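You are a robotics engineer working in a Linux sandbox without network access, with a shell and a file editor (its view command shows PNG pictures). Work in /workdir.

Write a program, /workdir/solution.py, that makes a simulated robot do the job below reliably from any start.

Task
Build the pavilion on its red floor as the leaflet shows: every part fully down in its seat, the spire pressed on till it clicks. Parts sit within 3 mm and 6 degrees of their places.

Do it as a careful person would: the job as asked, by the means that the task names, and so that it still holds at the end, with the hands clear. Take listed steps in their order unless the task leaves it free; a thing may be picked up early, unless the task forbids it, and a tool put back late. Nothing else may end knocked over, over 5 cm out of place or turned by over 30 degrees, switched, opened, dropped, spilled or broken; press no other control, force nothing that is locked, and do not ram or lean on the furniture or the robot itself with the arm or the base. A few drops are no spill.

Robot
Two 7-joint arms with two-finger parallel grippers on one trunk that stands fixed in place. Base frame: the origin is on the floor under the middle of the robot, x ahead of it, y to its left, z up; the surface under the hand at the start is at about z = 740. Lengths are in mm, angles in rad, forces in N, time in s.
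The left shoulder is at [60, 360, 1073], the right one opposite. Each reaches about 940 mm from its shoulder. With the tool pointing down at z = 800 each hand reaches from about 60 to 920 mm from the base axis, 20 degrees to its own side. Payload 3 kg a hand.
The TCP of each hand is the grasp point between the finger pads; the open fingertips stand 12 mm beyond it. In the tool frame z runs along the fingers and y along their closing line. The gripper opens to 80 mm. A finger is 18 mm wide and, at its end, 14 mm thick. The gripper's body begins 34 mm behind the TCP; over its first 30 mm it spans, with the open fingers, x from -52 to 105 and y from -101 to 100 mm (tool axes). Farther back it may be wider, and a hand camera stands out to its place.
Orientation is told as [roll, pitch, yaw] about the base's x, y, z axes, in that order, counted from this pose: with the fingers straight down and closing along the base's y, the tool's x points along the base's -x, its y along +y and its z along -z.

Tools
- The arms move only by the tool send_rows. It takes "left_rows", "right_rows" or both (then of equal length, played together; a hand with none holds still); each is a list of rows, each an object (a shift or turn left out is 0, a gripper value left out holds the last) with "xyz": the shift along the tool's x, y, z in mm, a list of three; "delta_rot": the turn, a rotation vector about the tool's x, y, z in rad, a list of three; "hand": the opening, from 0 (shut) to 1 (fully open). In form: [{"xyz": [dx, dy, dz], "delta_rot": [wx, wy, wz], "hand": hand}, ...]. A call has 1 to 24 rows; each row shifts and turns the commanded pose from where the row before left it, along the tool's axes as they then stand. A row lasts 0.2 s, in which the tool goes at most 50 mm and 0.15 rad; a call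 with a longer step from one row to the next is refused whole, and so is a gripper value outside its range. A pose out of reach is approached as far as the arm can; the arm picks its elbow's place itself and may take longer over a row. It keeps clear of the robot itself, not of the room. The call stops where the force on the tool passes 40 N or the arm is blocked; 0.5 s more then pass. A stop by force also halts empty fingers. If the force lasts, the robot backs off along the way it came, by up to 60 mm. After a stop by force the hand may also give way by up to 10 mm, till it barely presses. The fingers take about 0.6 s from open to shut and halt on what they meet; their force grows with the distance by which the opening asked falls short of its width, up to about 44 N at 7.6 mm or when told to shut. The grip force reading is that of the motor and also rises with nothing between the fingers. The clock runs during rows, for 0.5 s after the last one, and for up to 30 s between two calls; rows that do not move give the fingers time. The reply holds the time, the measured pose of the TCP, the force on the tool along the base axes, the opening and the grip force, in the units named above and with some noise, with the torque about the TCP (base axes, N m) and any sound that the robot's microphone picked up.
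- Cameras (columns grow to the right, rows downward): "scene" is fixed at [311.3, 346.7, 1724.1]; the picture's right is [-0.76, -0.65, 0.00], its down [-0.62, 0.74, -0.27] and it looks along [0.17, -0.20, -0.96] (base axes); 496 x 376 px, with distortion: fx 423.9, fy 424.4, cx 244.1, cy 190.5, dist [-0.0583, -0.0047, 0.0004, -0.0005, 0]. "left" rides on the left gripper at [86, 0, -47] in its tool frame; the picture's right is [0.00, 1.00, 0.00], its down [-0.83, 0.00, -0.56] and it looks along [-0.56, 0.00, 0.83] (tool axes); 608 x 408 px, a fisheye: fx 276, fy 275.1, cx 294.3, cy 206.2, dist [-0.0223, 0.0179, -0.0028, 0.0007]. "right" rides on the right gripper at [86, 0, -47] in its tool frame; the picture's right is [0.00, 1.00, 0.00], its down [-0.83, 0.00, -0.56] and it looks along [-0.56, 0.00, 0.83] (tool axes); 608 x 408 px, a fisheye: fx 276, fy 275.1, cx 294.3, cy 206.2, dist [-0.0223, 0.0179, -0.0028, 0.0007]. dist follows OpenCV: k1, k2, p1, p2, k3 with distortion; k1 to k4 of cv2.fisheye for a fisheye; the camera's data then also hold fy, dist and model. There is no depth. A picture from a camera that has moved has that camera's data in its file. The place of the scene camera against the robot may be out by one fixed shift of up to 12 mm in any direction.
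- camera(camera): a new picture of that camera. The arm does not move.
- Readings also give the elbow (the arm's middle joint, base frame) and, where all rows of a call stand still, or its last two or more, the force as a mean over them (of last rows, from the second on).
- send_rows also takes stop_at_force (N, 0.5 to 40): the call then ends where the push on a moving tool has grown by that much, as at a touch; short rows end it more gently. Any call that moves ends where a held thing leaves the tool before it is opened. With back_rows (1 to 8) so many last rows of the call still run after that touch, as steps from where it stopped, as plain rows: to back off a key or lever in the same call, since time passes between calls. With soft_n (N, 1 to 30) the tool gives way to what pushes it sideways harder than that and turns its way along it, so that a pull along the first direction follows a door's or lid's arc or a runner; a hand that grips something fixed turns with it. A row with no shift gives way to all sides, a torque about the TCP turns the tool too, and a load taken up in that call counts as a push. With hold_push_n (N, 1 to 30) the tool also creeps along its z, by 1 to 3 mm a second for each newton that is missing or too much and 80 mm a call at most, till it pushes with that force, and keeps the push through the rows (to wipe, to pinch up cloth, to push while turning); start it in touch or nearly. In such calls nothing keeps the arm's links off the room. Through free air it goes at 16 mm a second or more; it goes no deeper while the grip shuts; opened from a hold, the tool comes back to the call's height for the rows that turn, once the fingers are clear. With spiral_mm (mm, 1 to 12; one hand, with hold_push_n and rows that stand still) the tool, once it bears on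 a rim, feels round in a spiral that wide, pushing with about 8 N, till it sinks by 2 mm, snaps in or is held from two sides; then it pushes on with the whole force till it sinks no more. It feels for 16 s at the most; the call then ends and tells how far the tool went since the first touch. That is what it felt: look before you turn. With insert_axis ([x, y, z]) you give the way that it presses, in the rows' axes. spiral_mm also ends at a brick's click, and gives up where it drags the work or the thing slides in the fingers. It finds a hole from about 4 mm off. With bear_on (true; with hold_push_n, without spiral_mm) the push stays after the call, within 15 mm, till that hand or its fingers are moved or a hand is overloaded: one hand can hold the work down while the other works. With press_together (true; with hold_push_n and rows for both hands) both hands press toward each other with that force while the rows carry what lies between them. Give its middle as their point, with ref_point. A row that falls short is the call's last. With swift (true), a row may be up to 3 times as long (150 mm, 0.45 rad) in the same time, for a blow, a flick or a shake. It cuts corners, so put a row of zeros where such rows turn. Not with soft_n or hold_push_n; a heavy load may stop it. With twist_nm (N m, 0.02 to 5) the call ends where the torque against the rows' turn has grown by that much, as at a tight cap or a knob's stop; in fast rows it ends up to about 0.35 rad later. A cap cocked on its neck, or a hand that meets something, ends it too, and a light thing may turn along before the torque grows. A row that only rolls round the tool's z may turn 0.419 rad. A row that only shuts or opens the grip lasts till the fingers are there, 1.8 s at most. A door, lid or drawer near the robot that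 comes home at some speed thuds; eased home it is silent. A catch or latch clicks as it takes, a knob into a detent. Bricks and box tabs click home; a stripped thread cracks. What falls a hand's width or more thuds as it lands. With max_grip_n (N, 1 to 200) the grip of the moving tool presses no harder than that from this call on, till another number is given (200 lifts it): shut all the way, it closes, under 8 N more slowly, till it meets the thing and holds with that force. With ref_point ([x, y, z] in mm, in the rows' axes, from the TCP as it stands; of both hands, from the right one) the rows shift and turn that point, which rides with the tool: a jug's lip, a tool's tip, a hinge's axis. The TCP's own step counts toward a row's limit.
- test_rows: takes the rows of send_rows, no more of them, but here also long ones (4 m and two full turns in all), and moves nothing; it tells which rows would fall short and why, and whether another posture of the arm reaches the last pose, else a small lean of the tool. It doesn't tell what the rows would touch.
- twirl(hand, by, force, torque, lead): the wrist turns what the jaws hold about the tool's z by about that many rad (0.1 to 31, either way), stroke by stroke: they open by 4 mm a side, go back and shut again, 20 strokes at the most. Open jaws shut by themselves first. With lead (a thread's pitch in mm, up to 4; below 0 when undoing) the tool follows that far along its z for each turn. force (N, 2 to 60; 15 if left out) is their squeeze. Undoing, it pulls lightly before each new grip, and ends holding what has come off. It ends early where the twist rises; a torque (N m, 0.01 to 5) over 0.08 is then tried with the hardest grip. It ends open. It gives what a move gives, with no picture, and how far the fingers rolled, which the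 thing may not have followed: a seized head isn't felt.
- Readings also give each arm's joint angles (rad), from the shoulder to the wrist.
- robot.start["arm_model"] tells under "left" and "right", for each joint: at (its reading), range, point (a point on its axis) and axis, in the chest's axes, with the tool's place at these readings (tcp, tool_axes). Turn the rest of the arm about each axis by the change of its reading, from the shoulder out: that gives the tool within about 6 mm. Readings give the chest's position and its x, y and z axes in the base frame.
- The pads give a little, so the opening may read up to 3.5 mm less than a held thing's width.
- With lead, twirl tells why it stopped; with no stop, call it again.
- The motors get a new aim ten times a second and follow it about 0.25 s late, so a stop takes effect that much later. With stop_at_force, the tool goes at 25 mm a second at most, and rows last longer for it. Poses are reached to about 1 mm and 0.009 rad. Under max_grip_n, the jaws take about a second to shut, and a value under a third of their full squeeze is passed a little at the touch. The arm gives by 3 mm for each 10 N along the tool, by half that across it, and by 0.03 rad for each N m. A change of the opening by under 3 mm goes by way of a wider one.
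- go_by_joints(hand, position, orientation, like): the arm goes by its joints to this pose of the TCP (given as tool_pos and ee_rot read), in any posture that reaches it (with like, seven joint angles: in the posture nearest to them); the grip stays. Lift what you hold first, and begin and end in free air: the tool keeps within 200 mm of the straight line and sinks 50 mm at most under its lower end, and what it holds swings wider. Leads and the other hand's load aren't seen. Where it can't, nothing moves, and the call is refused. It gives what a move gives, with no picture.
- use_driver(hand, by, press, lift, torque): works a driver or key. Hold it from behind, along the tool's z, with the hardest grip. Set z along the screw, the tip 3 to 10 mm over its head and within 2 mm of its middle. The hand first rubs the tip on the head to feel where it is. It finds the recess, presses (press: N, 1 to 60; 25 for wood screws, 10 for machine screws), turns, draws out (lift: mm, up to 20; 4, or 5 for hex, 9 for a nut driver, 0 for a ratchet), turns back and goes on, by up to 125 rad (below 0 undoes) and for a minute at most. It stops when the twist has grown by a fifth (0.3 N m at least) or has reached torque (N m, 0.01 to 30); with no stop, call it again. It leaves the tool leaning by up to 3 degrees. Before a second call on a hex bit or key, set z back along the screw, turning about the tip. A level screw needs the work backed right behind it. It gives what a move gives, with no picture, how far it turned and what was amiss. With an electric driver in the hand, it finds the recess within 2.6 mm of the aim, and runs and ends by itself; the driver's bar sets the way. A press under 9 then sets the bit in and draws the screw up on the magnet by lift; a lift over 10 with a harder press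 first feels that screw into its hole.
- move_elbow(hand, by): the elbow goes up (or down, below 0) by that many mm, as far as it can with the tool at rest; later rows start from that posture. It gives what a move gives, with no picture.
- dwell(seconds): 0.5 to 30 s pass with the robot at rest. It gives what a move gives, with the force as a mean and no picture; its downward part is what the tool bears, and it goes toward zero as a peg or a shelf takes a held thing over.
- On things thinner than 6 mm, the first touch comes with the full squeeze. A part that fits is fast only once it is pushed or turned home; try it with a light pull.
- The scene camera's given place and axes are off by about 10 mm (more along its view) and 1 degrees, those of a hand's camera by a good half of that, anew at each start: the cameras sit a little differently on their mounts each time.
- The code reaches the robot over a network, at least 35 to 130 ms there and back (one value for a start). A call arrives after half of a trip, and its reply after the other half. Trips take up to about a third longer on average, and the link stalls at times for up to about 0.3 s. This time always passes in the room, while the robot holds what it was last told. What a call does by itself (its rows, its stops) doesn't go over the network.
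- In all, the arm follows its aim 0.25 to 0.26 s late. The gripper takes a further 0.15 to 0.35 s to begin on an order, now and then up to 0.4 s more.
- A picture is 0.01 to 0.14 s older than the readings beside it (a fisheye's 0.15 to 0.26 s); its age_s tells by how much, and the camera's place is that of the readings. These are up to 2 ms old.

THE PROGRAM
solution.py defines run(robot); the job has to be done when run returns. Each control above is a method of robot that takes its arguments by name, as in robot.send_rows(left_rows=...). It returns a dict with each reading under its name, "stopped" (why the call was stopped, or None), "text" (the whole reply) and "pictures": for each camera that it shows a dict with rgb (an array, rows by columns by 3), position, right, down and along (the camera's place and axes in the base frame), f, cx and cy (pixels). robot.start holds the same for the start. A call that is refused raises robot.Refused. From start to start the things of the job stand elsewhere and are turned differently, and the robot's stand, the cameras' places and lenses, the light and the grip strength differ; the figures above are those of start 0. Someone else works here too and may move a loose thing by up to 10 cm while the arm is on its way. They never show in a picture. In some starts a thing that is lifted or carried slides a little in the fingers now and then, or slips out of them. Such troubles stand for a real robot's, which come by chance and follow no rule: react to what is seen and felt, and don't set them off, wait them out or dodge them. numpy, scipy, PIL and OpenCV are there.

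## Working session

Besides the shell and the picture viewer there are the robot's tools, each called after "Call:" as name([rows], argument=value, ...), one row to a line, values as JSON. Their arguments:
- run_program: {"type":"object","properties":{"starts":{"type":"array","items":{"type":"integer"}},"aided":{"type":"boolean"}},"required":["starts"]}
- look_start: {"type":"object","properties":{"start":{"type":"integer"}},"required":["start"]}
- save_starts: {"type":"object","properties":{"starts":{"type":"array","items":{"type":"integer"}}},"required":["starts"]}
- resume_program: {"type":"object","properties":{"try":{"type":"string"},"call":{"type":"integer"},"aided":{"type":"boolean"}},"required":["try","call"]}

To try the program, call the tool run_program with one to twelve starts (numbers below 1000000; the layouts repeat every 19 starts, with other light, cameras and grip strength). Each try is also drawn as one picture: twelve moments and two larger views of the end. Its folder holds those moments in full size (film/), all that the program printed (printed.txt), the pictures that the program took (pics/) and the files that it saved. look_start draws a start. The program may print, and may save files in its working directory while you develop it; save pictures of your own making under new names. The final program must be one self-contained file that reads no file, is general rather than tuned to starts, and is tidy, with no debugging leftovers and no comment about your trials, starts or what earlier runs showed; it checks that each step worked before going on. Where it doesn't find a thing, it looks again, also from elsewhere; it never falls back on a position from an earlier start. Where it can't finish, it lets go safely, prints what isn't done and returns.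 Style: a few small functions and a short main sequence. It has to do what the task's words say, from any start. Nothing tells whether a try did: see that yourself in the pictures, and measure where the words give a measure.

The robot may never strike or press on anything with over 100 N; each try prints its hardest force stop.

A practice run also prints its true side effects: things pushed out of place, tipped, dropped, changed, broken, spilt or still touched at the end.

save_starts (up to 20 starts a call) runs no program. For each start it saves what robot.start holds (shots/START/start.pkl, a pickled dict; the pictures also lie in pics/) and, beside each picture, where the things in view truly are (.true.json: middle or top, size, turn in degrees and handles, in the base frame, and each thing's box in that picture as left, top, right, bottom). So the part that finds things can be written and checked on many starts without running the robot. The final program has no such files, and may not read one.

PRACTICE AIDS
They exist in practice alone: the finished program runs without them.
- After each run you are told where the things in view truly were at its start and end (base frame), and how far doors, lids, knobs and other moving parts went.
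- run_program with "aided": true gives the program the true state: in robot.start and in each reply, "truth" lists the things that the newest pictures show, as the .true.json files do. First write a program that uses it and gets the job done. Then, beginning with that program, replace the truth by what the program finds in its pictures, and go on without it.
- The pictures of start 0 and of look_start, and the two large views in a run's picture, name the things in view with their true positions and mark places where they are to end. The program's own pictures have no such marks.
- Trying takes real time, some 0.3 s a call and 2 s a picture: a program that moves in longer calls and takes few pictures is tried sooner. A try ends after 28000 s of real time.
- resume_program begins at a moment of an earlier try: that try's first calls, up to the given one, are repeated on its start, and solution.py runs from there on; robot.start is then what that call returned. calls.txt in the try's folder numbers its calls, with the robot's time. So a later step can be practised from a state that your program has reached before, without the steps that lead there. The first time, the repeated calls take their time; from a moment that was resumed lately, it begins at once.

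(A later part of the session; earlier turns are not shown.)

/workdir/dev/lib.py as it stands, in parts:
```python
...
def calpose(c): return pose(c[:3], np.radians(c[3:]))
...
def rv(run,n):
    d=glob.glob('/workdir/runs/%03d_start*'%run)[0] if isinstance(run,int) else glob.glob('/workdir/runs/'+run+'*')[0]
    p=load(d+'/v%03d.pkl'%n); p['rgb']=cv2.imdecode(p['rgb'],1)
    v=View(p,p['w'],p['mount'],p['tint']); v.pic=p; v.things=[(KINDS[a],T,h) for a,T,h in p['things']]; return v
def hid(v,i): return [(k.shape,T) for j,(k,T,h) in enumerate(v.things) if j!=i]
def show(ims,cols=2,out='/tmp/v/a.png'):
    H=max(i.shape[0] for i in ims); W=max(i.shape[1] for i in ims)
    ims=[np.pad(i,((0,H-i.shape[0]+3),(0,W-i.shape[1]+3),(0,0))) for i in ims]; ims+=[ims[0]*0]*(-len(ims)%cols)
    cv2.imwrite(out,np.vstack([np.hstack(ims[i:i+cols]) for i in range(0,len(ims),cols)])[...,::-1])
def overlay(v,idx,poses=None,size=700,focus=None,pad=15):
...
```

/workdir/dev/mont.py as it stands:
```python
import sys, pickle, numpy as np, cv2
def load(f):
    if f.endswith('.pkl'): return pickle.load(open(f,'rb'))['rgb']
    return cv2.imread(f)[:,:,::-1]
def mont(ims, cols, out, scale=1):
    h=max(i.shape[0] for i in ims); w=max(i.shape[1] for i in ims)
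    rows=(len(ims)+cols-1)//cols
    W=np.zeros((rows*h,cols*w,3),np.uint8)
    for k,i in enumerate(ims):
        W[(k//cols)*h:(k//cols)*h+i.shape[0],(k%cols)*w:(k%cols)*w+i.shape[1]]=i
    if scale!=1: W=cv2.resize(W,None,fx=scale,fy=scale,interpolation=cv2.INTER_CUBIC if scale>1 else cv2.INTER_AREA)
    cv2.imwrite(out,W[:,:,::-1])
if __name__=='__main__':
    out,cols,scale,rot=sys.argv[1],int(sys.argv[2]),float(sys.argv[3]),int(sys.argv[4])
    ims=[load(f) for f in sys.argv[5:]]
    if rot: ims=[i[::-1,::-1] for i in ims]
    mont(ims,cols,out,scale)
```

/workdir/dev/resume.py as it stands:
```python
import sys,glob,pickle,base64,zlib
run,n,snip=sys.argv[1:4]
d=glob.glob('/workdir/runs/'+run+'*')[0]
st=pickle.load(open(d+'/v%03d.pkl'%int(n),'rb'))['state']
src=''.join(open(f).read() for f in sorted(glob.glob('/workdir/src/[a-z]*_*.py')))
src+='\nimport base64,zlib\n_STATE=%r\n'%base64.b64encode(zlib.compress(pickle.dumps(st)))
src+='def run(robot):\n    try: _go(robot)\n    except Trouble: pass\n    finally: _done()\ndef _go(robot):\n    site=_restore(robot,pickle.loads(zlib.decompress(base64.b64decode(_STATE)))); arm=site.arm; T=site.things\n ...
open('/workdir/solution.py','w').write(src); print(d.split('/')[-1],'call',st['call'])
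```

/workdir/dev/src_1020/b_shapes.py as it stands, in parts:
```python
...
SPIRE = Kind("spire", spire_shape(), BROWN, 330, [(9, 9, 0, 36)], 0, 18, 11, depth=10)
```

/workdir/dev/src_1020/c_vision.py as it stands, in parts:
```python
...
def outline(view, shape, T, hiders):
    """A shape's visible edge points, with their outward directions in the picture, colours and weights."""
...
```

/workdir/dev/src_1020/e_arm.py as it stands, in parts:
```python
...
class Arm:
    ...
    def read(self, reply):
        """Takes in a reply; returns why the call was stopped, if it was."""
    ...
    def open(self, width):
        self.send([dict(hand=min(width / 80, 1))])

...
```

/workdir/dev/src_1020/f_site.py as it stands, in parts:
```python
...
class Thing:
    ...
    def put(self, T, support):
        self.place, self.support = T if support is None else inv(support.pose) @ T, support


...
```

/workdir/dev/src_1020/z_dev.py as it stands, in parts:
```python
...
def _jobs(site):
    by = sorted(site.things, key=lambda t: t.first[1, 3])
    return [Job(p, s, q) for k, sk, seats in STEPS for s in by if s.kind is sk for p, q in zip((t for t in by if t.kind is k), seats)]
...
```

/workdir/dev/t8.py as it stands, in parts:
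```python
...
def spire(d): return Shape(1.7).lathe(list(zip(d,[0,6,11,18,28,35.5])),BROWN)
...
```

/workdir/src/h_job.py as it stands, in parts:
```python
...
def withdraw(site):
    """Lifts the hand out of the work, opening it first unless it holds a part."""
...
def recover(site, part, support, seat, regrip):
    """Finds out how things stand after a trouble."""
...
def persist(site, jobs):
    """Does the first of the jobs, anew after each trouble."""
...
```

```bash
cd /workdir; tail -45 runs/050_start164/log.txt | cut -c1-200; grep -n DRAG runs/050_start164/log.txt; sed -n 340,362p runs/049_start164/calls.txt; tail -3 runs/050_start164/calls.txt
```

```text
 582   closed 53.2 [-1.5  0.8  0.1]
 582   v94 spot dome 0.87 d [-0.2  0.4  0.   0.   0.  -0. ] [390.4  75.  740. ]
 585   v95 held dome
 589   swing [376.6  60.8 949.9] err 0.5
 590   swing [565.4 125.1 986.4] err 1.0
 590   v96 held dome
 590   v96 spot roof 0.94 d [ 0.2 -0.9  0.   0.   0.   0. ] [566.2 125.8 868. ]
 590   misfit 0.75 35.1 0.004 [ 0.6 -0.2]
 594   v97 held dome
 594   v97 spot roof 0.94 d [ 0.1  0.2  0.   0.   0.  -0. ] [566.3 126.1 868. ]
 594   misfit 0.35 11.6 0.004 [-0.3 -0.1]
 596   v98 held dome
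 596   v98 spot roof 0.90 d [0.  0.2 0.  0.  0.  0. ] [566.3 126.2 868. ]
 596   misfit 0.56 0.8 0.004 [-0.4 -0.2]
 599   PROBE F [ 0.1  1.3 -0.5] [ 0.4 -1.  -0.4]
 601   REPLY the force on the tool changed by a [] F [0.4 0.4 0.5] w 52.9
 601   misfit 0.34 -0.3 0.003 [-0.3  0.1]
 605   v99 spot roof 0.98 d [-0.  -0.1  0.   0.   0.   0. ] [566.3 126.1 868. ]
 605   v99 spot dome 0.73 d [ 0.3  0.   0.   0.   0.  -0. ] [566.6 126.2 902.2]
 605 GRIP spire 3.0 at [422.2 182.5 740. ] tilt 0 h [ 0.   0.  18.5] 18 True yaw,pitch [-150.    34.4    0. ]
 617   swing [401.9 170.7 964.4] err 0.3
 618   swing [401.9 170.7 834.4] err 0.8
 618   v100 spot spire 1.00 d [-0.2 -0.5  0.   0.   0.   0. ] [422.  181.9 740. ]
 621   v101 spot spire 0.90 d [-0.1 -0.2  0.   0.   0.   0. ] [421.9 181.7 740. ]
 624   v102 spot spire 0.97 d [-0.  -0.2  0.   0.   0.   0. ] [421.8 181.5 740. ]
 628   closed 15.8 [0.8 0.5 0.7]
 628   v103 spot spire 0.97 d [ 0.1 -0.6  0.   0.   0.   0. ] [421.9 181.  740. ]
 632   v104 held spire
 636   swing [405.  172.3 947. ] err 0.7
 637   swing [ 566.6  127.  1031. ] err 0.4
 637   v105 held spire
 637   v105 spot dome 0.76 d [-0.8  0.2  0.   0.   0.  -0. ] [565.8 126.3 902.2]
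 637   misfit 0.35 35.6 0.003 [0.2 0.2]
 640   v106 held spire
 640   v106 spot dome 0.65 d [ 0.4 -0.1  0.   0.   0.   0. ] [566.2 126.3 902.2]
 640   misfit 0.25 10.2 0.003 [-0.1  0.2]
 643   v107 held spire
 643   v107 spot dome 0.79 d [-0.2 -0.2  0.   0.   0.   0. ] [566.  126.  902.2]
 643   misfit 1.50 0.3 0.003 [1.2 0.4]
 645   PROBE F [-0.1 -0.8  0.3] [ 0.5 -0.5  0.4]
 648   REPLY the force on the tool changed by a ['heard: snap'] F [-0.5  0.5  0.2] w 15.8
 648   misfit 0.67 -1.5 0.003 [-0.6  0.1]
 650   REPLY the force on the tool changed by a [] F [-0.5  0.1  1.1] w 15.8
 653   v108 spot dome 0.98 d [-0.1  0.4  0.   0.   0.  -0. ] [565.9 126.5 902.2]
 653   v108 spot spire 0.99 d [ 0.4  0.1  0.   0.   0.  -0. ] [566.3 126.5 952.8]
49: 168 DRAGGED floor [565.0 126.8 740.0|0.0 0.0 81.6]
340 696.1 s go_by_joints
341 696.7 s camera
342 700.2 s go_by_joints
343 700.7 s camera
344 731.9 s send_rows
345 735.6 s go_by_joints
346 736.9 s go_by_joints
347 737.4 s camera
348 739.7 s send_rows
349 740.2 s camera
350 742.4 s send_rows
351 742.9 s camera
352 743.9 s send_rows
353 745.5 s send_rows
354 746.5 s send_rows
355 747.0 s camera
356 748.5 s send_rows
357 749.7 s send_rows
358 750.2 s camera
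359 754.6 s go_by_joints
360 757.8 s go_by_joints
361 759.0 s go_by_joints
362 759.5 s camera
340 653.3 s camera
341 654.5 s send_rows
342 657.5 s send_rows
```

```bash
cd /workdir; cat > /tmp/snip.py <<'E'
jobs=_jobs(site); spire=jobs[-1].part
spire.put(spire.home,None)
recover(site,*jobs[-1],regrip=False)
persist(site,jobs[-1:])
withdraw(site)
E
python3 dev/resume.py 050_start164 104 /tmp/snip.py
```

```text
050_start164 call 326
```

Call:
resume_program(try="049_start164", call=368)

```text
start 164: the program ran to its end; ended at 1450 s after 240 calls; force stops 0; side effects: pv dome is still touched; pv spire is still touched; picture: runs/051_start164/film.png
truly, at the start (base frame, mm): pavilion floor middle [571.0, 147.0, 754.0], turned -99.0 degrees; foam pillar middle [505.0, 407.0, 811.0], turned -109.0 degrees; foam pillar middle [482.0, 339.0, 811.0], turned -109.0 degrees; foam pillar middle [609.0, 372.0, 811.0], turned -109.0 degrees; foam pillar middle [586.0, 304.0, 811.0], turned -109.0 degrees; foam railing middle [424.0, 434.0, 776.0], turned -109.0 degrees; foam railing middle [401.0, 366.0, 776.0], turned -109.0 degrees; flower urn middle [462.0, -29.0, 776.0], turned 120.0 degrees; pavilion roof middle [698.0, -72.0, 763.0], turned 152.0 degrees; onion dome middle [391.0, 75.0, 770.0], turned 53.0 degrees; spire middle [422.0, 182.0, 758.0], turned -43.0 degrees; drying block middle [494.0, 373.0, 751.0], turned -109.0 degrees; foam ladybird middle [457.0, -285.0, 749.0], turned -90.0 degrees
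truly, at the end (base frame, mm): pavilion floor middle [565.0, 127.0, 754.0], turned -98.0 degrees; foam pillar middle [625.0, 170.0, 816.0], turned -8.0 degrees; foam pillar middle [506.0, 82.0, 816.0], turned -99.0 degrees; foam pillar middle [609.0, 67.0, 816.0], turned -99.0 degrees; foam pillar middle [521.0, 185.0, 816.0], turned -97.0 degrees; foam railing middle [573.0, 178.0, 781.0], turned -98.0 degrees; foam railing middle [558.0, 75.0, 781.0], turned -99.0 degrees; flower urn middle [565.0, 126.0, 789.0], turned 142.0 degrees; pavilion roof middle [566.0, 126.0, 891.0], turned 172.0 degrees; onion dome middle [567.0, 127.0, 932.0], turned 88.0 degrees; spire middle [566.0, 127.0, 972.0], turned 59.0 degrees; leaflet middle [821.0, 284.0, 873.0], turned -97.0 degrees; drying block middle [493.0, 373.0, 751.0], turned -108.0 degrees; clock stalk middle [455.0, -500.0, 787.0], turned -90.0 degrees; seed disc middle [457.0, -375.0, 746.0], turned -90.0 degrees; leaf pair middle [372.0, -300.0, 746.0], turned -96.0 degrees
Trouble: the hand has no room for the spire
Trouble: the hand has no room for the spire
Trouble: the hand has no room for the spire
Trouble: the hand has no room for the spire
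Trouble: the hand has no room for the spire
Trouble: the hand has no room for the spire
Trouble: the spire does not click
Trouble: the spire does not click
Trouble: the hand has no room to put the spire down
Trouble: the spire does not click
Trouble: the hand has no room to put the spire down
Trouble: the spire does not click
END 1450.0 566
```

```bash
cd /workdir; cut -c1-220 runs/051_start164/log.txt | grep -v swing | head -150
```

```text
 798 find floor True [564.4 127.8 740.0|0.0 0.0 81.9]
 798 find block True [493.3 373.3 740.0|-0.0 -0.0 -108.2]
 798   spots [[644.0, 219.0, 928.0], [594.0, 188.0, 820.0]]
 815    toppled_fits [5, 6, 7]
 815    standing_fits [5, 6, 7] ('0.65', '[646.2 186.7 740.0|0.0 0.0 0.0]')
 815 SEEK spire [646.2 186.7 740. ] tilt 0
 815 GRIP spire 199.8 at [646.2 186.7 740. ] tilt 0 h [ 0.   0.  15.5] 18 True yaw,pitch [-15.   0.   0.]
 815 TROUBLE the hand has no room for the spire
 849 find floor True [564.2 128.0 740.0|0.0 0.0 81.8]
 849 find block True [493.2 373.5 740.0|-0.0 -0.0 -108.2]
 849   spots []
 868    toppled_fits [12, 13, 14] ('0.82', '[646.0 198.4 747.2|39.4 -35.7 89.6]')
 868    standing_fits [12, 13, 14] ('0.52', '[644.5 174.6 740.0|0.0 0.0 0.0]')
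 868 SEEK spire [644.5 186.7 743.1] tilt 19
 868 GRIP spire 207.5 at [644.5 186.7 743.1] tilt 19 h [-0.4  1.1 14.2] 18 True yaw,pitch [18.5 12.4 19.8]
 868 TROUBLE the hand has no room for the spire
 902 find floor True [564.2 127.9 740.0|0.0 0.0 81.9]
 902 find block True [493.1 373.3 740.0|-0.0 -0.0 -108.2]
 902   spots []
 902   spots [[728.0, 192.0, 796.0], [701.0, -66.0, 751.0], [764.0, 385.0, 815.0]]
 922    toppled_fits [19, 20, 21] ('0.56', '[733.5 191.3 783.3|-4.0 -16.0 -28.0]')
 922    standing_fits [19, 20, 21] ('0.33', '[728.4 208.0 740.0|0.0 0.0 0.0]')
 922 SEEK spire [644.8 190.  747.9] tilt 44
 922 GRIP spire 216.5 at [644.8 190.  747.9] tilt 44 h [-1.3  2.8 14.2] 18 True yaw,pitch [115.5  47.8  10.6]
 922 TROUBLE the hand has no room for the spire
 967 find floor True [564.1 127.8 740.0|0.0 0.0 81.9]
 967 find block True [493.2 373.3 740.0|-0.0 -0.0 -108.2]
 967   spots [[594.0, 187.0, 816.0]]
 986    toppled_fits [26, 27, 28] ('0.62', '[608.3 169.2 798.0|-46.3 -55.6 -69.7]')
 986    standing_fits [26, 27, 28] ('0.78', '[621.0 188.3 740.0|0.0 0.0 0.0]')
 986 SEEK spire [621.  188.3 740. ] tilt 0
 986 GRIP spire 202.7 at [621.  188.3 740. ] tilt 0 h [ 0.   0.  18.5] 18 True yaw,pitch [75.  34.4 -0. ]
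 986 TROUBLE the hand has no room for the spire
1016 find floor True [564.2 127.8 740.0|0.0 0.0 81.9]
1016 find block True [493.1 373.3 740.0|-0.0 -0.0 -108.2]
1016   spots []
1036    toppled_fits [33, 34, 35] ('1.00', '[654.7 188.9 746.8|-3.2 -91.6 -3.1]')
1036    standing_fits [33, 34, 35] ('0.63', '[641.8 168.8 753.0|0.0 0.0 0.0]')
1036 SEEK spire [654.7 188.9 746.8] tilt 92
1036 GRIP spire 202.9 at [654.7 188.9 746.8] tilt 92 h [ 7.9 -0.  10.8] 18 True yaw,pitch [-4.  11.4  0. ]
1036 TROUBLE the hand has no room for the spire
1086 find floor True [564.2 128.0 740.0|0.0 0.0 81.8]
1086 find block True [493.3 373.6 740.0|-0.0 -0.0 -108.2]
1086   spots [[595.0, 188.0, 819.0]]
1106    toppled_fits [40, 41, 42] ('0.70', '[603.4 174.8 790.3|-23.3 -11.0 -127.9]')
1106    standing_fits [40, 41, 42] ('0.83', '[609.1 185.2 753.0|0.0 0.0 0.0]')
1106 SEEK spire [654.5 188.7 746.8] tilt 92
1106 GRIP spire 214.0 at [654.5 188.7 746.8] tilt 92 h [ 7.9  0.  10.7] 18 True yaw,pitch [-5.2 10.7  0. ]
1106 TROUBLE the hand has no room for the spire
1154 find floor True [564.1 127.9 740.0|0.0 0.0 81.8]
1154 find block True [493.3 373.6 740.0|-0.0 -0.0 -108.2]
1154   spots []
1154   spots [[727.0, 192.0, 797.0], [701.0, -66.0, 751.0], [765.0, 388.0, 814.0], [796.0, 294.0, 906.0]]
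1175    toppled_fits [47, 48, 49] ('0.54', '[728.6 190.4 792.1|-15.5 -31.8 -50.3]')
1175    standing_fits [47, 48, 49] ('0.32', '[728.0 208.8 740.0|0.0 0.0 0.0]')
1198    toppled_fits [50, 51, 52] ('0.79', '[714.3 -63.1 750.9|26.4 -103.9 19.8]')
1198    standing_fits [50, 51, 52] ('0.34', '[706.8 -65.9 740.0|0.0 0.0 0.0]')
1198 SEEK spire [714.3 -63.1 750.9] tilt 106
1198 GRIP spire 6.5 at [714.3 -63.1 750.9] tilt 106 h [ 8.2 -0.   8.6] 18 True yaw,pitch [ 28.6 -14.7  -0. ]
1238   v53 spot spire 0.91 d [ 0.6  0.5  0.   0.  -0.   0.5] [714.8 -62.6 750.9]
1241   v54 spot spire 0.89 d [ 0.8  0.4  0.  -0.  -0.  -0.1] [715.6 -62.2 750.9]
1243   v55 spot spire 0.92 d [ 1.1  0.7  0.  -0.   0.   1.2] [716.7 -61.5 750.9]
1249   closed 15.8 [ 0.4 -0.4 -0.1]
1249   v56 spot spire 0.65 d [-0.5 -0.1  0.  -0.   0.   0.5] [716.2 -61.6 750.9]
1252   v57 held spire SLID [-0.3 -0.1 -1.2] [-0.  -0.1 -0. ]
1260   v58 held spire
1260   v58 spot dome 0.54 d [-0.4  1.2  0.   0.   0.   0. ] [564.5 128.7 902.2]
1260   misfit 0.93 34.4 0.001 [0.  0.3]
1263   v59 held spire
1263   v59 spot dome 0.55 d [-0.5  1.4  0.   0.   0.   0. ] [564.4 128.9 902.2]
1263   misfit 1.07 10.1 0.001 [0.  1.1]
1265   v60 held spire
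1265   v60 spot dome 0.47 d [-0.2  1.2  0.   0.   0.   0. ] [564.7 128.7 902.2]
1265   misfit 1.03 0.7 0.001 [ 0.  -0.3]
1268   PROBE F [ 0.2 -0.2 -0.5] [ 1.  -0.   0.5]
1270   REPLY the force on the tool changed by a [] F [-0.5  0.7  0.8] w 15.8
1270   misfit 0.83 -1.5 0.001 [-0.   0.4]
1273   REPLY the force on the tool changed by a [] F [0.2 0.2 2.1] w 15.8
1275   REPLY the force on the tool changed by a [] F [ 0.6 -0.4  3.8] w 15.9
1278 TROUBLE the spire does not click
1298 find floor True [564.3 127.9 740.0|0.0 0.0 81.8]
1298 find block True [493.2 373.8 740.0|-0.0 -0.0 -108.2]
1304   v65 held spire SLID [ 2.3  0.2 -2.2] [-0.   2.3  0.2]
1304   v65 spot dome 0.57 d [-0.4  1.9  0.   0.   0.  -0. ] [564.6 129.4 902.2]
1304   misfit 3.15 36.6 0.043 [0.1 0.2]
1307   v66 held spire
1307   v66 spot dome 0.53 d [-0.8  1.8  0.   0.   0.  -0. ] [564.2 129.4 902.2]
1307   misfit 0.90 10.4 0.001 [-0.   0.9]
1309   v67 held spire
1309   v67 spot dome 0.52 d [-0.5  1.6  0.   0.   0.  -0. ] [564.5 129.1 902.2]
1309   misfit 0.62 1.3 0.002 [-0.   0.6]
1312   PROBE F [0.3 0.4 0.1] [-0.7  0.7  0.4]
1314   REPLY the force on the tool changed by a [] F [0.2 1.1 0.7] w 15.6
1314   misfit 0.94 0.8 0.001 [ 0.  -0.5]
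1316   REPLY the force on the tool changed by a [] F [-0.8  0.5  1.2] w 15.6
1319   REPLY the force on the tool changed by a [] F [0.5 0.8 2.3] w 15.6
1322   REPLY the force on the tool changed by a [] F [0.3 0.  3.8] w 15.6
1322 TROUBLE the spire does not click
1341 find floor True [564.5 127.7 740.0|0.0 0.0 81.8]
1341 find block True [493.0 373.7 740.0|-0.0 -0.0 -108.2]
1341 TROUBLE the hand has no room to put the spire down
1361 find floor True [564.5 127.7 740.0|0.0 0.0 81.8]
1361 find block True [493.2 373.5 740.0|-0.0 -0.0 -108.2]
1367   v76 held spire
1367   v76 spot dome 0.55 d [0.9 1.4 0.  0.  0.  0. ] [566.2 128.7 902.2]
1367   misfit 0.39 34.5 0.005 [-0.   0.3]
1370   v77 held spire SLID [-1.2 -0.1 -0. ] [-0. -0. -0.]
1370   v77 spot dome 0.54 d [0.  0.5 0.  0.  0.  0. ] [565.3 127.8 902.2]
1370   misfit 1.08 9.8 0.006 [-0.   0.4]
1372   v78 held spire
1372   v78 spot dome 0.52 d [1.  1.5 0.  0.  0.  0. ] [566.2 128.8 902.2]
1372   misfit 1.30 0.9 0.006 [-0.   0.4]
1375   PROBE F [ 0.2 -0.7 -0.7] [-0.1  0.3  1.5]
1377   REPLY the force on the tool changed by a [] F [0.7 0.2 0.8] w 15.6
1377   misfit 1.30 -0.3 0.007 [0. 0.]
1379   REPLY the force on the tool changed by a [] F [-0.6 -0.4  1.4] w 15.6
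1382   REPLY the force on the tool changed by a [] F [0.  0.2 2. ] w 15.6
1385   REPLY the force on the tool changed by a [] F [0.6 0.5 5.4] w 15.6
1385 TROUBLE the spire does not click
1404 find floor True [564.5 127.5 740.0|0.0 0.0 81.7]
1404 find block True [493.3 373.9 740.0|-0.0 -0.0 -108.2]
1404 TROUBLE the hand has no room to put the spire down
1425 find floor True [564.4 127.5 740.0|0.0 0.0 81.8]
1425 find block True [493.1 373.5 740.0|-0.0 -0.0 -108.2]
1432   v87 held spire
1432   v87 spot dome 0.57 d [-0.7  1.7  0.   0.   0.   0. ] [564.4 128.8 902.2]
1432   misfit 1.09 34.2 0.002 [-0.   0.1]
1435   v88 held spire
1435   v88 spot dome 0.51 d [-0.8  0.5  0.   0.   0.   0. ] [564.3 127.6 902.2]
1435   misfit 0.19 11.5 0.002 [-0.   0.2]
1437   v89 held spire
1437   v89 spot dome 0.40 d [ 3.1 -3.7  0.   0.   0.   0. ] [568.2 123.4 902.2]
1437   misfit 0.17 0.8 0.002 [-0.   0.2]
1440   PROBE F [0.1 0.3 0.7] [ 0.   0.  -0.5]
1442   REPLY the force on the tool changed by a [] F [ 0.3  0.2 -0.3] w 15.6
1442   misfit 0.57 -0.4 0.002 [-0.   0.6]
1444   REPLY the force on the tool changed by a [] F [-0.4  1.2  0.5] w 15.6
1447   REPLY the force on the tool changed by a [] F [-0.4  0.6  3.1] w 15.6
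1450   REPLY the force on the tool changed by a [] F [-1.2  1.   3.8] w 15.6
1450 TROUBLE the spire does not click
1450 TROUBLE the spire and what follows it are not in place
```

View /workdir/runs/051_start164/film.png

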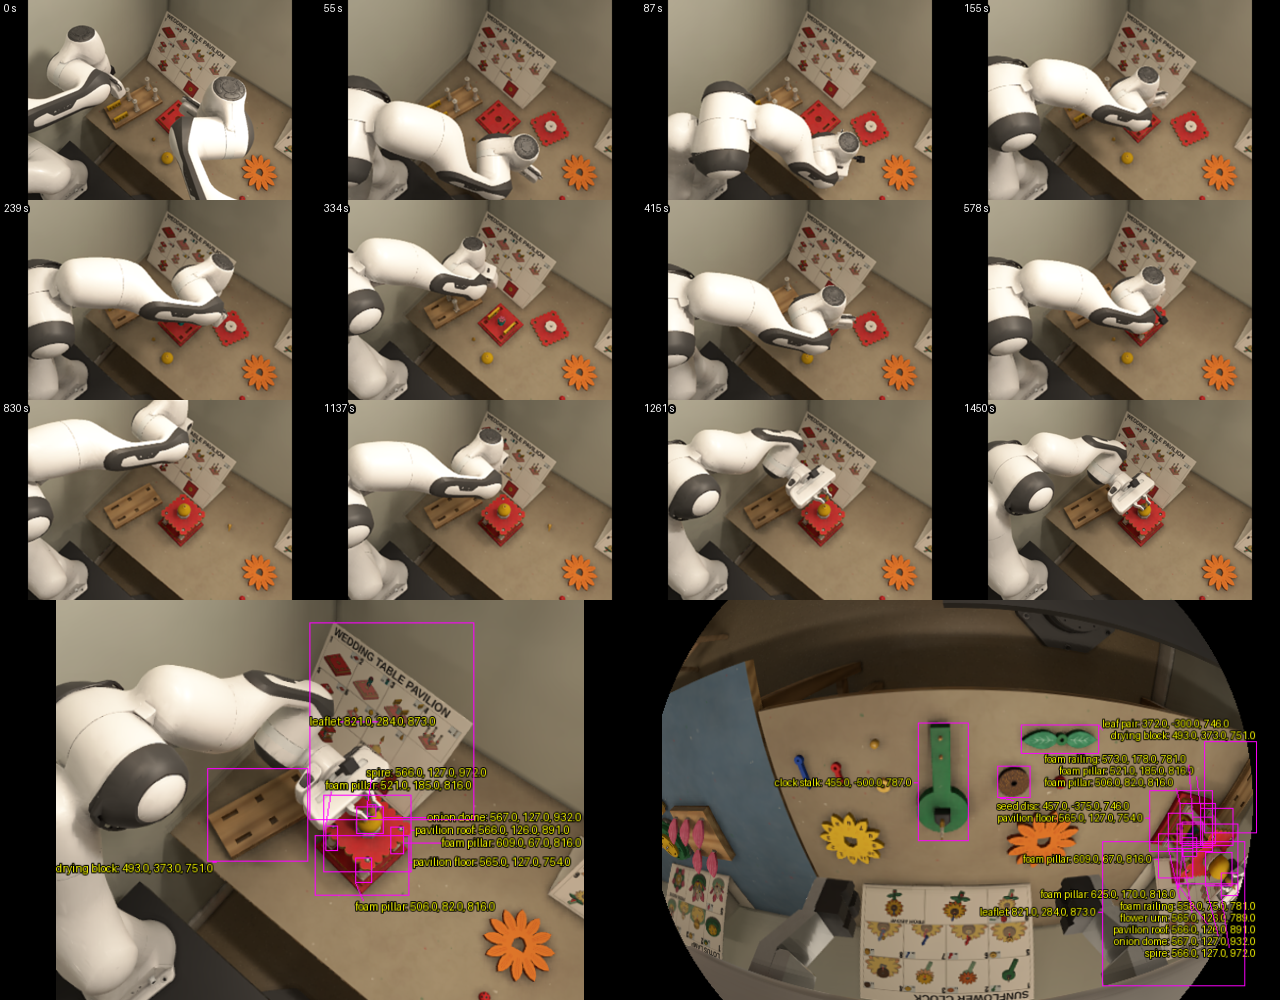

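```bash
cd /workdir; cat src/c_vision.py; sed -n '/^SPIRE/,/^$/p;/^Kind\|^class Kind/,/^$/p' src/b_shapes.py; cat dev/lib.py
```

```text
# ---------------------------------------------------------------- vision

FIT = itemgetter(1)  # of a pose with its fit
LENS = pose((85.8, 0, -46.75))
LENS[:3, :3] = unit(np.array([[0, 1, 0], [-.826, 0, -.563], [-.563, 0, .826]])).T
# For each colour, the weights of red, green and blue that set it off from its surroundings.
LIKENESS = np.array([[1, -1, 0], [-.2, 1, -.9], [-1, 1, 0], [-.6, 0, 1], [.8, .2, -1.4], [1, 0, -1], [.5, .5, -1.2]],
                    np.float32)


class View:
    """A picture of the hand camera; `mount` corrects the camera's place on the hand."""

    def __init__(self, picture, opening, mount=np.eye(4), tint=(1, 1, 1)):
        axes = np.array([picture[key] for key in ("right", "down", "along")]).T
        self.given = pose(picture["position"], Rotation.from_matrix(axes).as_rotvec())
        self.tool, self.mount = self.given @ inv(LENS), mount
        self.focal = np.array([picture["f"], picture["fy"]])
        self.centre = np.array([picture["cx"], picture["cy"]])
        self.warp = np.r_[picture["dist"][3::-1], 1]
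        self.rgb = picture["rgb"] / (255 * np.float32(tint))
        self.fingers = finger_shape(opening)

    @property
    def camera(self):
        return self.given @ self.mount

    def project(self, points):
        local = carry(inv(self.camera), points)
        across = np.hypot(local[..., :1], local[..., 1:2]) + 1e-9
        angle = np.arctan2(across, local[..., 2:])
        radius = np.minimum(angle, 1.5) * np.polyval(self.warp, np.minimum(angle, 1.5) ** 2)
        return self.centre + self.focal * radius * local[..., :2] / across

    def shows(self, points, hiders=()):
        """Which points lie in the picture, hidden by neither the fingers nor the hiders."""
        pixels = self.project(points)
        shown = np.linalg.norm((pixels - self.centre) / self.focal, axis=1) < 1.03
        shown &= ((pixels > 4) & (pixels < np.array(self.rgb.shape[1::-1]) - 5)).all(1)
        for shape, T in [(self.fingers, self.tool), *hiders]:
            back = inv(T)
            shown[shown] = ~shape.hides(carry(back, points[shown]), carry(back, self.camera[:3, 3]), .8)
        return shown


def sample(image, pixels):
    pixels = pixels.astype(np.float32)
    return cv2.remap(image, pixels[..., 0], pixels[..., 1], cv2.INTER_LINEAR, borderMode=cv2.BORDER_REPLICATE)


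def outline(view, shape, T, hiders):
    """A shape's visible edge points, with their outward directions in the picture, colours and weights."""
    points, tangent, face_a, face_b, (sharp, colour, *_) = (
        *np.split(shape.edges[:, :12], 4, 1), shape.edges[:, 12:].T)
    eye = carry(inv(T), view.camera[:3, 3])
    sight = unit(eye - points)
    front_a, front_b = (face_a * sight).sum(1) > .15 * (sharp == 2), (face_b * sight).sum(1) > 0
    keep = np.where(sharp == 2, front_a, (front_a != front_b) | (front_a & (sharp == 1)))
    outward = np.where((front_a & (sharp > 0))[:, None], face_b, unit(face_a + face_b))
    keep[keep] = ~shape.hides(points[keep], eye, -.25)
    keep[keep] = view.shows(carry(T, points[keep]), hiders)
    points = points[keep]
    pixels, ahead, outside = (view.project(carry(T, points + .1 * step))
                              for step in (0, tangent[keep], outward[keep]))
    normal = unit(ahead - pixels)[:, ::-1] * [1, -1]
    normal *= np.sign(((outside - pixels) * normal).sum(1))[:, None]
    length = 10 * np.linalg.norm(ahead - pixels, axis=1)
    return points, normal, colour[keep].astype(int), np.minimum(length / 3, 1)


def nearest_edges(view, pixels, normal, colour, reach):
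    """How far along each normal the nearest clear colour edge lies, and how much it counts."""
    steps = np.arange(-reach - 2, reach + 2.01, .5)
    line = pixels[:, None] + steps[:, None] * normal[:, None]
    beside = normal[:, None, ::-1] * [1, -1]
    profile = sum(sample(view.rgb, line + k * beside) for k in (-1, 0, 1)) / 3
    change = gaussian_filter1d(profile, 1.5, axis=1, order=1)
    slope = np.linalg.norm(change, axis=2) / (np.linalg.norm(profile, axis=2).mean(1, keepdims=True) + .1)
    leaving = (change * LIKENESS[colour][:, None]).sum(2) < 0
    peak = (slope >= np.roll(slope, 1, 1)) & (slope > np.roll(slope, -1, 1)) & (abs(steps) <= reach)
    merit = peak * slope * np.where(leaving, 1, .6 * np.isin(colour, (WHITE, BROWN))[:, None])
    best = (merit * np.exp(-.7 * (steps / reach) ** 2)).argmax(1).clip(1, len(steps) - 2)
    before, top, after = (slope[np.arange(len(best)), best + k] for k in (-1, 0, 1))
    offset = steps[best] + .25 * np.clip((after - before) / (2 * top - before - after + 1e-9), -1, 1)
    return offset, merit.any(1) * np.clip(top / .015 - .3, 0, 1)


def shifted(T, frame, step):
    return frame @ pose(step[:3], step[3:6]) @ inv(frame) @ T


def search(views, shape, T, spread, frame, hiders, stages=((4, 1), (2.5, .4), (1.3, .15))):
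    """The pose within `spread` of T at which the shape's outline best bounds its colours, and its score."""
    random = np.random.default_rng(0)
    for blur, share in stages:
        steps = random.uniform(-1, 1, (1000, 6)) * spread * share
        steps[0] = 0
        turns, score = Rotation.from_rotvec(steps[:, 3:]).as_matrix().swapaxes(1, 2), np.zeros(len(steps))
        for view in views:
            visible = outline(view, shape, T, hiders)
            if len(visible[0]) < 8:
                continue
            points, normal, colour, size = (column[::1 + len(column) * len(views) // 250] for column in visible)
            pixels = view.project(carry(frame, carry(inv(frame) @ T, points) @ turns + steps[:, None, :3]))
            for c in set(colour):
                image = cv2.GaussianBlur(view.rgb @ LIKENESS[c], (0, 0), blur / 2)
                at, out = pixels[:, colour == c], blur * normal[colour == c]
                contrast = np.tanh(8 * (sample(image, at - out) - sample(image, at + out)))
                score += contrast @ size[colour == c] / size.sum()
        T = shifted(T, frame, steps[score.argmax()])
    return T, score.max()


def refine(views, shape, T, spread, frame, hiders, calibrate=False):
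    """Pulls the outline onto the pictures' edges. Returns the pose and the share that matches."""
    scale = np.r_[spread, np.multiply(calibrate, [15, 15, 15, .02, .02, .02])]
    free, mounts = np.flatnonzero(scale), [view.mount for view in views]

    def place(x):
        step = np.zeros(12)
        step[free] = x * scale[free]
        for view, mount in zip(views, mounts):
            view.mount = mount @ pose(step[6:9], step[9:])
        return shifted(T, frame, step)

    def misses(x):
        at = place(x)
        return np.concatenate([((view.project(carry(at, points)) - goal) * normal).sum(1)
                               for view, points, goal, normal, *_ in matches])

    x = np.zeros(len(free))
    for reach in (4, 3, 2, 2):
        matches, at = [], place(x)
        for view in views:
            points, normal, colour, size = outline(view, shape, at, hiders)
            if len(points) >= 8:
                pixels = view.project(carry(at, points))
                offset, strength = nearest_edges(view, pixels, normal, colour, reach)
                matches.append((view, points, pixels + offset[:, None] * normal, normal, strength, size))
        if not matches:
            return at, 0.
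        (strength, size), miss = np.hstack([match[4:] for match in matches]), misses(x)
        slopes = np.array([(misses(x + 1e-4 * e) - miss) / 1e-4 for e in np.eye(len(x))]).T
        for _ in range(5):
            weighted = slopes.T * strength * size / (1 + (miss / (.25 * reach)) ** 2)
            step = -np.linalg.solve(weighted @ slopes + np.eye(len(x)), weighted @ miss + x)
            x, miss = x + step, miss + slopes @ step
    tolerance = .6 + 110 / min(distance(view.camera, T) for view in views)  # pixels
    return place(x), np.average(np.minimum(2 * strength, 1) * (abs(miss) < tolerance), weights=size)


def locate(views, shape, T, spread, frame=None, hiders=()):
    """The pose of a shape expected near T, and how well it fits (0 to 1).

    `spread` bounds its shifts and turns along the axes of `frame`, by default its own.
    """
    frame = T if frame is None else frame
    guesses = T, search(views, shape, T, spread, frame, hiders)[0]
    return max((refine(views, shape, guess, spread, frame, hiders) for guess in guesses), key=FIT)


class Kind:
    name: str
    shape: Shape
    colour: int
    area: float  # of its colour, seen from above
    boxes: list  # half x, half y, bottom, top: the room that it takes
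    turns: int  # equal positions in a full turn, 0 if it is round
    width: float = 0  # that has to pass between the fingers
    grip_height: float = 0
    grip_yaws: tuple = range(0, 360, 15)
    grip_pitch: float = 0  # at which it is held best
    depth: float = 15  # how far it sinks into its seat

SPIRE = Kind("spire", spire_shape(), BROWN, 330, [(9, 9, 0, 36)], 0, 18, 11, depth=10)

import glob, pickle, time, sys, os
exec(''.join(open(f).read() for f in sorted(glob.glob('/workdir/src/[a-y]*_*.py'))))
sys.path.insert(0,'/workdir/dev')
from mont import mont
np.set_printoptions(precision=2, suppress=True, linewidth=190)
def load(f): return pickle.load(open(f,'rb'))
def calpose(c): return pose(c[:3], np.radians(c[3:]))
CAL0 = calpose([3.905,3.785,14.582,0.071,0.589,0.084]); CAL0R = calpose([0.395,-2.135,10.495,0.27,0.709,-0.379])
def view(f, mount=np.eye(4), tint=(1,1,1)):
    p=load(f); v=View(p,p['w'],mount,tint); v.pic=p; return v
def six(T): return np.r_[T[:3,3], np.degrees(turn_of(T))]
def draw(v, items, s=3, crop=True, size=None, hiders=()):
    im=v.pic['rgb'] if hasattr(v,'pic') else (v.rgb.clip(0,1)*255).astype(np.uint8)
    P=[v.project(carry(T,outline(v,sh,T,hiders)[0])) for sh,T in items]
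    A=np.vstack(P)
    H,W=im.shape[:2]
    if crop and len(A): lo=np.maximum(A.min(0)-15,0).astype(int); hi=np.minimum(A.max(0)+15,[W,H]).astype(int)
    else: lo=np.zeros(2,int); hi=np.array([W,H])
    if size: s=size/(hi-lo).max()
    im=cv2.resize(im[lo[1]:hi[1],lo[0]:hi[0]],None,fx=s,fy=s,interpolation=cv2.INTER_CUBIC)
    for k,p in enumerate(P):
        for u in (p-lo+.5)*s-.5: cv2.circle(im,tuple(np.round(u).astype(int)),1,[(0,255,0),(0,255,255),(255,0,255),(60,60,255)][k%4],-1)
    return np.ascontiguousarray(im[::-1,::-1])
KINDS={k.name:k for k in (FLOOR,BLOCK,URN,RAILING,PILLAR,ROOF,DOME,SPIRE)}
def rv(run,n):
    d=glob.glob('/workdir/runs/%03d_start*'%run)[0] if isinstance(run,int) else glob.glob('/workdir/runs/'+run+'*')[0]
    p=load(d+'/v%03d.pkl'%n); p['rgb']=cv2.imdecode(p['rgb'],1)
    v=View(p,p['w'],p['mount'],p['tint']); v.pic=p; v.things=[(KINDS[a],T,h) for a,T,h in p['things']]; return v
def hid(v,i): return [(k.shape,T) for j,(k,T,h) in enumerate(v.things) if j!=i]
def show(ims,cols=2,out='/tmp/v/a.png'):
    H=max(i.shape[0] for i in ims); W=max(i.shape[1] for i in ims)
    ims=[np.pad(i,((0,H-i.shape[0]+3),(0,W-i.shape[1]+3),(0,0))) for i in ims]; ims+=[ims[0]*0]*(-len(ims)%cols)
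    cv2.imwrite(out,np.vstack([np.hstack(ims[i:i+cols]) for i in range(0,len(ims),cols)])[...,::-1])
def overlay(v,idx,poses=None,size=700,focus=None,pad=15):
    im=v.pic['rgb']; poses=poses or {}
    P=[v.project(carry(poses.get(i,v.things[i][1]),outline(v,v.things[i][0].shape,poses.get(i,v.things[i][1]),hid(v,i))[0])) for i in idx]
    A=np.vstack(P if focus is None else [P[focus]]); H,W=im.shape[:2]
    if len(A)==0: A=np.array([[0,0],[W,H]])
    lo=np.maximum(A.min(0)-pad,0).astype(int); hi=np.minimum(A.max(0)+pad,[W,H]).astype(int); s=size/(hi-lo).max()
    im=cv2.resize(im[lo[1]:hi[1],lo[0]:hi[0]],None,fx=s,fy=s,interpolation=cv2.INTER_CUBIC)
    for k,p in enumerate(P):
        for u in (p-lo+.5)*s-.5: cv2.circle(im,tuple(np.round(u).astype(int)),1,[(0,255,0),(0,255,255),(255,0,255),(60,60,255)][k%4],-1)
    return np.ascontiguousarray(im[::-1,::-1])
class FakeRobot: pass
def world(k):
    W=load(f'/workdir/data/world{k}.pkl'); r=FakeRobot(); r.start=load(f'/workdir/shots/{k}/start.pkl'); s=Site(r)
    s.table,s.fixed=W['table'],[Box(*b) for b in W['fixed']]
    for t in s.things[:6]: t.place=W[t.kind.name]
    return s
def plan(s,size=1.):
    im=np.full((int(520*size),int(800*size),3),255,np.uint8)
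    def px(p): return (int((680-p[1])*size*.8),int((1000-p[0])*size*.8))
    def poly(P,c,t=1): cv2.polylines(im,[cv2.convexHull(np.array([px(p) for p in P]))],True,c,t)
    for T,h,_ in s.fixed[1:]:
        P=carry(T,np.array(list(product(*[(-a,a) for a in h])))); poly(P,(150,150,150))
    for t in s.things:
        for T,h,_ in t.boxes[:1]: poly(carry(T,np.array(list(product(*[(-a,a) for a in h])))),dict(floor=(220,0,0),roof=(220,0,220),dome=(200,200,0),railing=(200,200,0),urn=(0,160,160),spire=(120,60,0)).get(t.kind.name,(0,0,0)),2)
    return im,poly
def resid(v,i,T,size=480,pad=25):
    k=v.things[i][0]; pts,nrm,col,sz=outline(v,k.shape,T,hid(v,i)); px=v.project(carry(T,pts)); off,st=nearest_edges(v,px,nrm,col,4)
    im=v.pic['rgb']; H,W=im.shape[:2]; lo=np.maximum(px.min(0)-pad,0).astype(int); hi=np.minimum(px.max(0)+pad,[W,H]).astype(int); s=size/(hi-lo).max()
    im=cv2.resize(im[lo[1]:hi[1],lo[0]:hi[0]],None,fx=s,fy=s,interpolation=cv2.INTER_CUBIC); im=(255*(im/255.)**.7).astype(np.uint8)
    for p,n,o,w in zip(px,nrm,off,st):
        a=tuple(np.round((p-lo+.5)*s-.5).astype(int)); b=tuple(np.round((p+n*o-lo+.5)*s-.5).astype(int))
        if w>.25: cv2.line(im,a,b,(255,0,255),1)
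        cv2.circle(im,a,1,(0,255,0) if w>.25 else (0,0,255),-1)
    return np.ascontiguousarray(im[::-1,::-1])
def site_of(v):
    st=v.pic['state']; r=FakeRobot(); r.start=st['start']; s=Site(r); s.table,s.fixed,s.arm.mount,s.arm.tint=st['table'],[Box(*b) for b in st['fixed']],st['mount'],st['tint']
    for t,(name,place,sup) in zip(s.things,st['things']): t.place,t.support=place,s.arm if sup=='arm' else None if sup is None else s.things[sup]
    for t,x in zip(s.things,st['seen']): t.first=x[1]
    s.arm.pose=v.tool; return s
```

```bash
cd /workdir; sed -n 95,199p src/b_shapes.py
```

```text
def floor_shape():
    shape = Shape(3).box(80, 80, 0, 13).box(70, 70, 13, FLOOR_TOP)
    top = upright(z=FLOOR_TOP)
    shape.rim(rectangle(80, 80), RED, upright(z=13)).rim(rectangle(70.2, 70.2), RED, top)
    holes = [ring(12, 16)] + [rectangle(8.4, 8.4) + c for c in CORNERS]
    for hole in holes + [rectangle(5.4, 20.4) + (x, 0) for x in (-PITCH, PITCH)]:
        shape.rim(hole[::-1], RED, top)
    return shape


def roof_shape():
    arc = np.linspace(-1.3, 1.3, 7)
    side = np.vstack([np.c_[64.3 + 10.5 * np.cos(arc), 22.5 * k + 10.5 * np.sin(arc)] for k in np.arange(-2.5, 3)])
    outline = np.vstack([side @ upright(yaw=-k * np.pi / 2)[:2, :2] for k in range(4)])
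    shape = Shape(3).box(72, 72, 0, 12).rim(outline, RED, upright(z=12))
    for corner in CORNERS:
        shape.rim(octagon(6.25)[::-1] + corner, RED, upright(z=12))
    shape.body(octagon(26), [(1, 12), (1, 34.2)], WHITE, creases=(0, 1))
    return shape.lathe([(5.6, 34.2), (5.6, 41.5), (2.7, 46)], None)


def railing_shape():
    shape = Shape().box(4.5, 19.5, 0, 17).box(4.87, 34.85, 17, 56, YELLOW, creases=(1,))
    arch = np.vstack([[(-4.7, 25), (4.7, 25)], ring(12, 4.7)[:7] + (0, 39.3)])
    for face, y in product((0, np.pi), (-24, -8, 8, 24)):
        shape.rim(arch[::-1], YELLOW, upright(yaw=face) @ pose((4.8, y, 0), np.ones(3) * 2 * np.pi / 3 ** 1.5))
    return shape


def pillar_shape():
    shape = Shape(2).box(7.4, 7.4, 1.7, 17, WHITE).box(12, 12, 17, 27, WHITE, creases=(1,))
    shape.lathe([(10.3, 27), (10.3, 31.8), (8.8, 34.8), (9.45, 56), (8.8, 76), (8.05, 99), (11, 107.1),
                 (11.5, 111.2), (11.5, 115.7)], WHITE, creases=(8,))
    shape.border(11.6, 111.3, -1, GOLD).border(11.6, 113.3, 1, GOLD)
    return shape.lathe([(5.6, 115.7), (5.6, 122.6), (2.7, 126.7)], WHITE)


def urn_shape():
    profile = [(13.4, 0), (14.75, 1.5), (15, 18.5), (8.5, 24), (13.7, 32), (17.8, 40), (18.2, 46), (17.6, 52),
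               (15.8, 53.6)]
    return Shape().lathe(profile, TEAL).lathe([(15.7, 53.6), (14.5, 66), (5, 72)], None).border(16, 53.6, 1, TEAL)


def dome_shape():
    profile = [(22.6, 0), (24.3, 4), (26.2, 9), (27.4, 15), (27.3, 21), (26.1, 27), (22.9, 33), (18.5, 39),
               (12.7, 44), (7.9, 50.6)]
    return Shape().lathe(profile, YELLOW, creases=(9,)).lathe([(3, 50.6), (3, 57.5), (1.8, 60)], WHITE)


def spire_shape():
    profile = [(8.2, .5), (8.8, 3.5), (8.65, 9.5), (8.25, 12.5), (7.4, 15.5), (6.1, 18.5), (4.5, 22.5), (3.1, 28.5),
               (1.1, 36.5)]
    return Shape(1.5).lathe(profile, BROWN)


def finger_shape(opening):
    shape = Shape().box(15, 103, -150, -36).box(33, 103, -150, -44)
    for side in (-1, 1):
        shape.box(10, 7.5, -9, 12.5, at=pose((0, side * (opening / 2 + 7), 0)))
        shape.box(12, 10, -24, 0, at=pose((0, side * (opening / 2 + 8), -6), (side * .5, 0, 0)))
        shape.box(13, 10, -45, -22, at=pose((0, side * (opening / 2 + 18), 0)))
    return shape


def block_shape():
    return Shape(5).box(65, 135, 0, 22, WOOD)


@dataclass(eq=False)
class Kind:
    name: str
    shape: Shape
    colour: int
    area: float  # of its colour, seen from above
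    boxes: list  # half x, half y, bottom, top: the room that it takes
    turns: int  # equal positions in a full turn, 0 if it is round
    width: float = 0  # that has to pass between the fingers
    grip_height: float = 0
    grip_yaws: tuple = range(0, 360, 15)
    grip_pitch: float = 0  # at which it is held best
    depth: float = 15  # how far it sinks into its seat

    @property
    def height(self):
        return self.boxes[-1][3]

    @property
    def size(self):
        return max(self.height, 2 * self.boxes[0][1])


FLOOR = Kind("floor", floor_shape(), RED, 23000, [(80, 80, 0, 13), (70, 70, 13, 28)], 2)
BLOCK = Kind("block", block_shape(), WOOD, 28000, [(65, 135, 0, 22)], 1)
URN = Kind("urn", urn_shape(), TEAL, 900, [(16, 16, 0, 56), (12, 12, 56, 72)], 0, 36, 47)
RAILING = Kind("railing", railing_shape(), YELLOW, 1500, [(5, 35, 0, 56)], 2, 10, 47, range(0, 360, 90))
PILLAR = Kind("pillar", pillar_shape(), WHITE, 1500, [(13, 13, 0, 115), (5, 5, 115, 126)], 4, 24, 98)
ROOF = Kind("roof", roof_shape(), RED, 17000, [(77, 77, 0, 12), (26, 26, 12, 46)], 4, 52, 29,
            range(0, 360, 45), depth=11)
DOME = Kind("dome", dome_shape(), YELLOW, 2500, [(25, 25, 0, 36), (14, 14, 36, 48), (3, 3, 48, 60)], 0, 54, 20,
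            grip_pitch=.6, depth=12)
SPIRE = Kind("spire", spire_shape(), BROWN, 330, [(9, 9, 0, 36)], 0, 18, 11, depth=10)
```

```bash
cd /workdir; cat > dev/t36.py <<'E'
exec(open('/workdir/dev/lib.py').read())
cases=[((5,6,7),[646.2,186.7,740.0,0,0,0]),((12,13,14),[646.0,198.4,747.2,39.4,-35.7,89.6]),((26,27,28),[621.0,188.3,740,0,0,0]),((33,34,35),[654.7,188.9,746.8,-3.2,-91.6,-3.1]),((40,41,42),[609.1,185.2,753,0,0,0]),((50,51,52),[714.3,-63.1,750.9,26.4,-103.9,19.8])]
for ns,c in cases:
    T=calpose(c); out=[]
    for n in ns:
        v=rv('051',n); o=outline(v,SPIRE.shape,T,hid(v,5)); f=outline(v,SPIRE.shape,T,())
        out.append((len(o[0]),round(o[3].sum(),1),len(f[0])))
    print(ns,c,out)
ims=[overlay(rv('051',n),[5],{5:calpose(cases[3][1])},size=420,pad=90) for n in (33,34,35)]+[overlay(rv('051',n),[5],size=420,pad=70) for n in (57,60,89)]
show(ims,3)
E
python3 dev/t36.py
```

```text
(5, 6, 7) [646.2, 186.7, 740.0, 0, 0, 0] [(0, np.float64(0.0), 86), (24, np.float64(3.2), 82), (32, np.float64(4.4), 84)]
(12, 13, 14) [646.0, 198.4, 747.2, 39.4, -35.7, 89.6] [(0, np.float64(0.0), 82), (0, np.float64(0.0), 82), (59, np.float64(24.1), 78)]
(26, 27, 28) [621.0, 188.3, 740, 0, 0, 0] [(0, np.float64(0.0), 87), (0, np.float64(0.0), 86), (17, np.float64(2.9), 87)]
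(33, 34, 35) [654.7, 188.9, 746.8, -3.2, -91.6, -3.1] [(0, np.float64(0.0), 78), (0, np.float64(0.0), 82), (10, np.float64(3.1), 78)]
(40, 41, 42) [609.1, 185.2, 753, 0, 0, 0] [(0, np.float64(0.0), 86), (0, np.float64(0.0), 86), (25, np.float64(5.3), 88)]
(50, 51, 52) [714.3, -63.1, 750.9, 26.4, -103.9, 19.8] [(78, np.float64(33.4), 78), (78, np.float64(32.9), 78), (82, np.float64(31.0), 82)]
```

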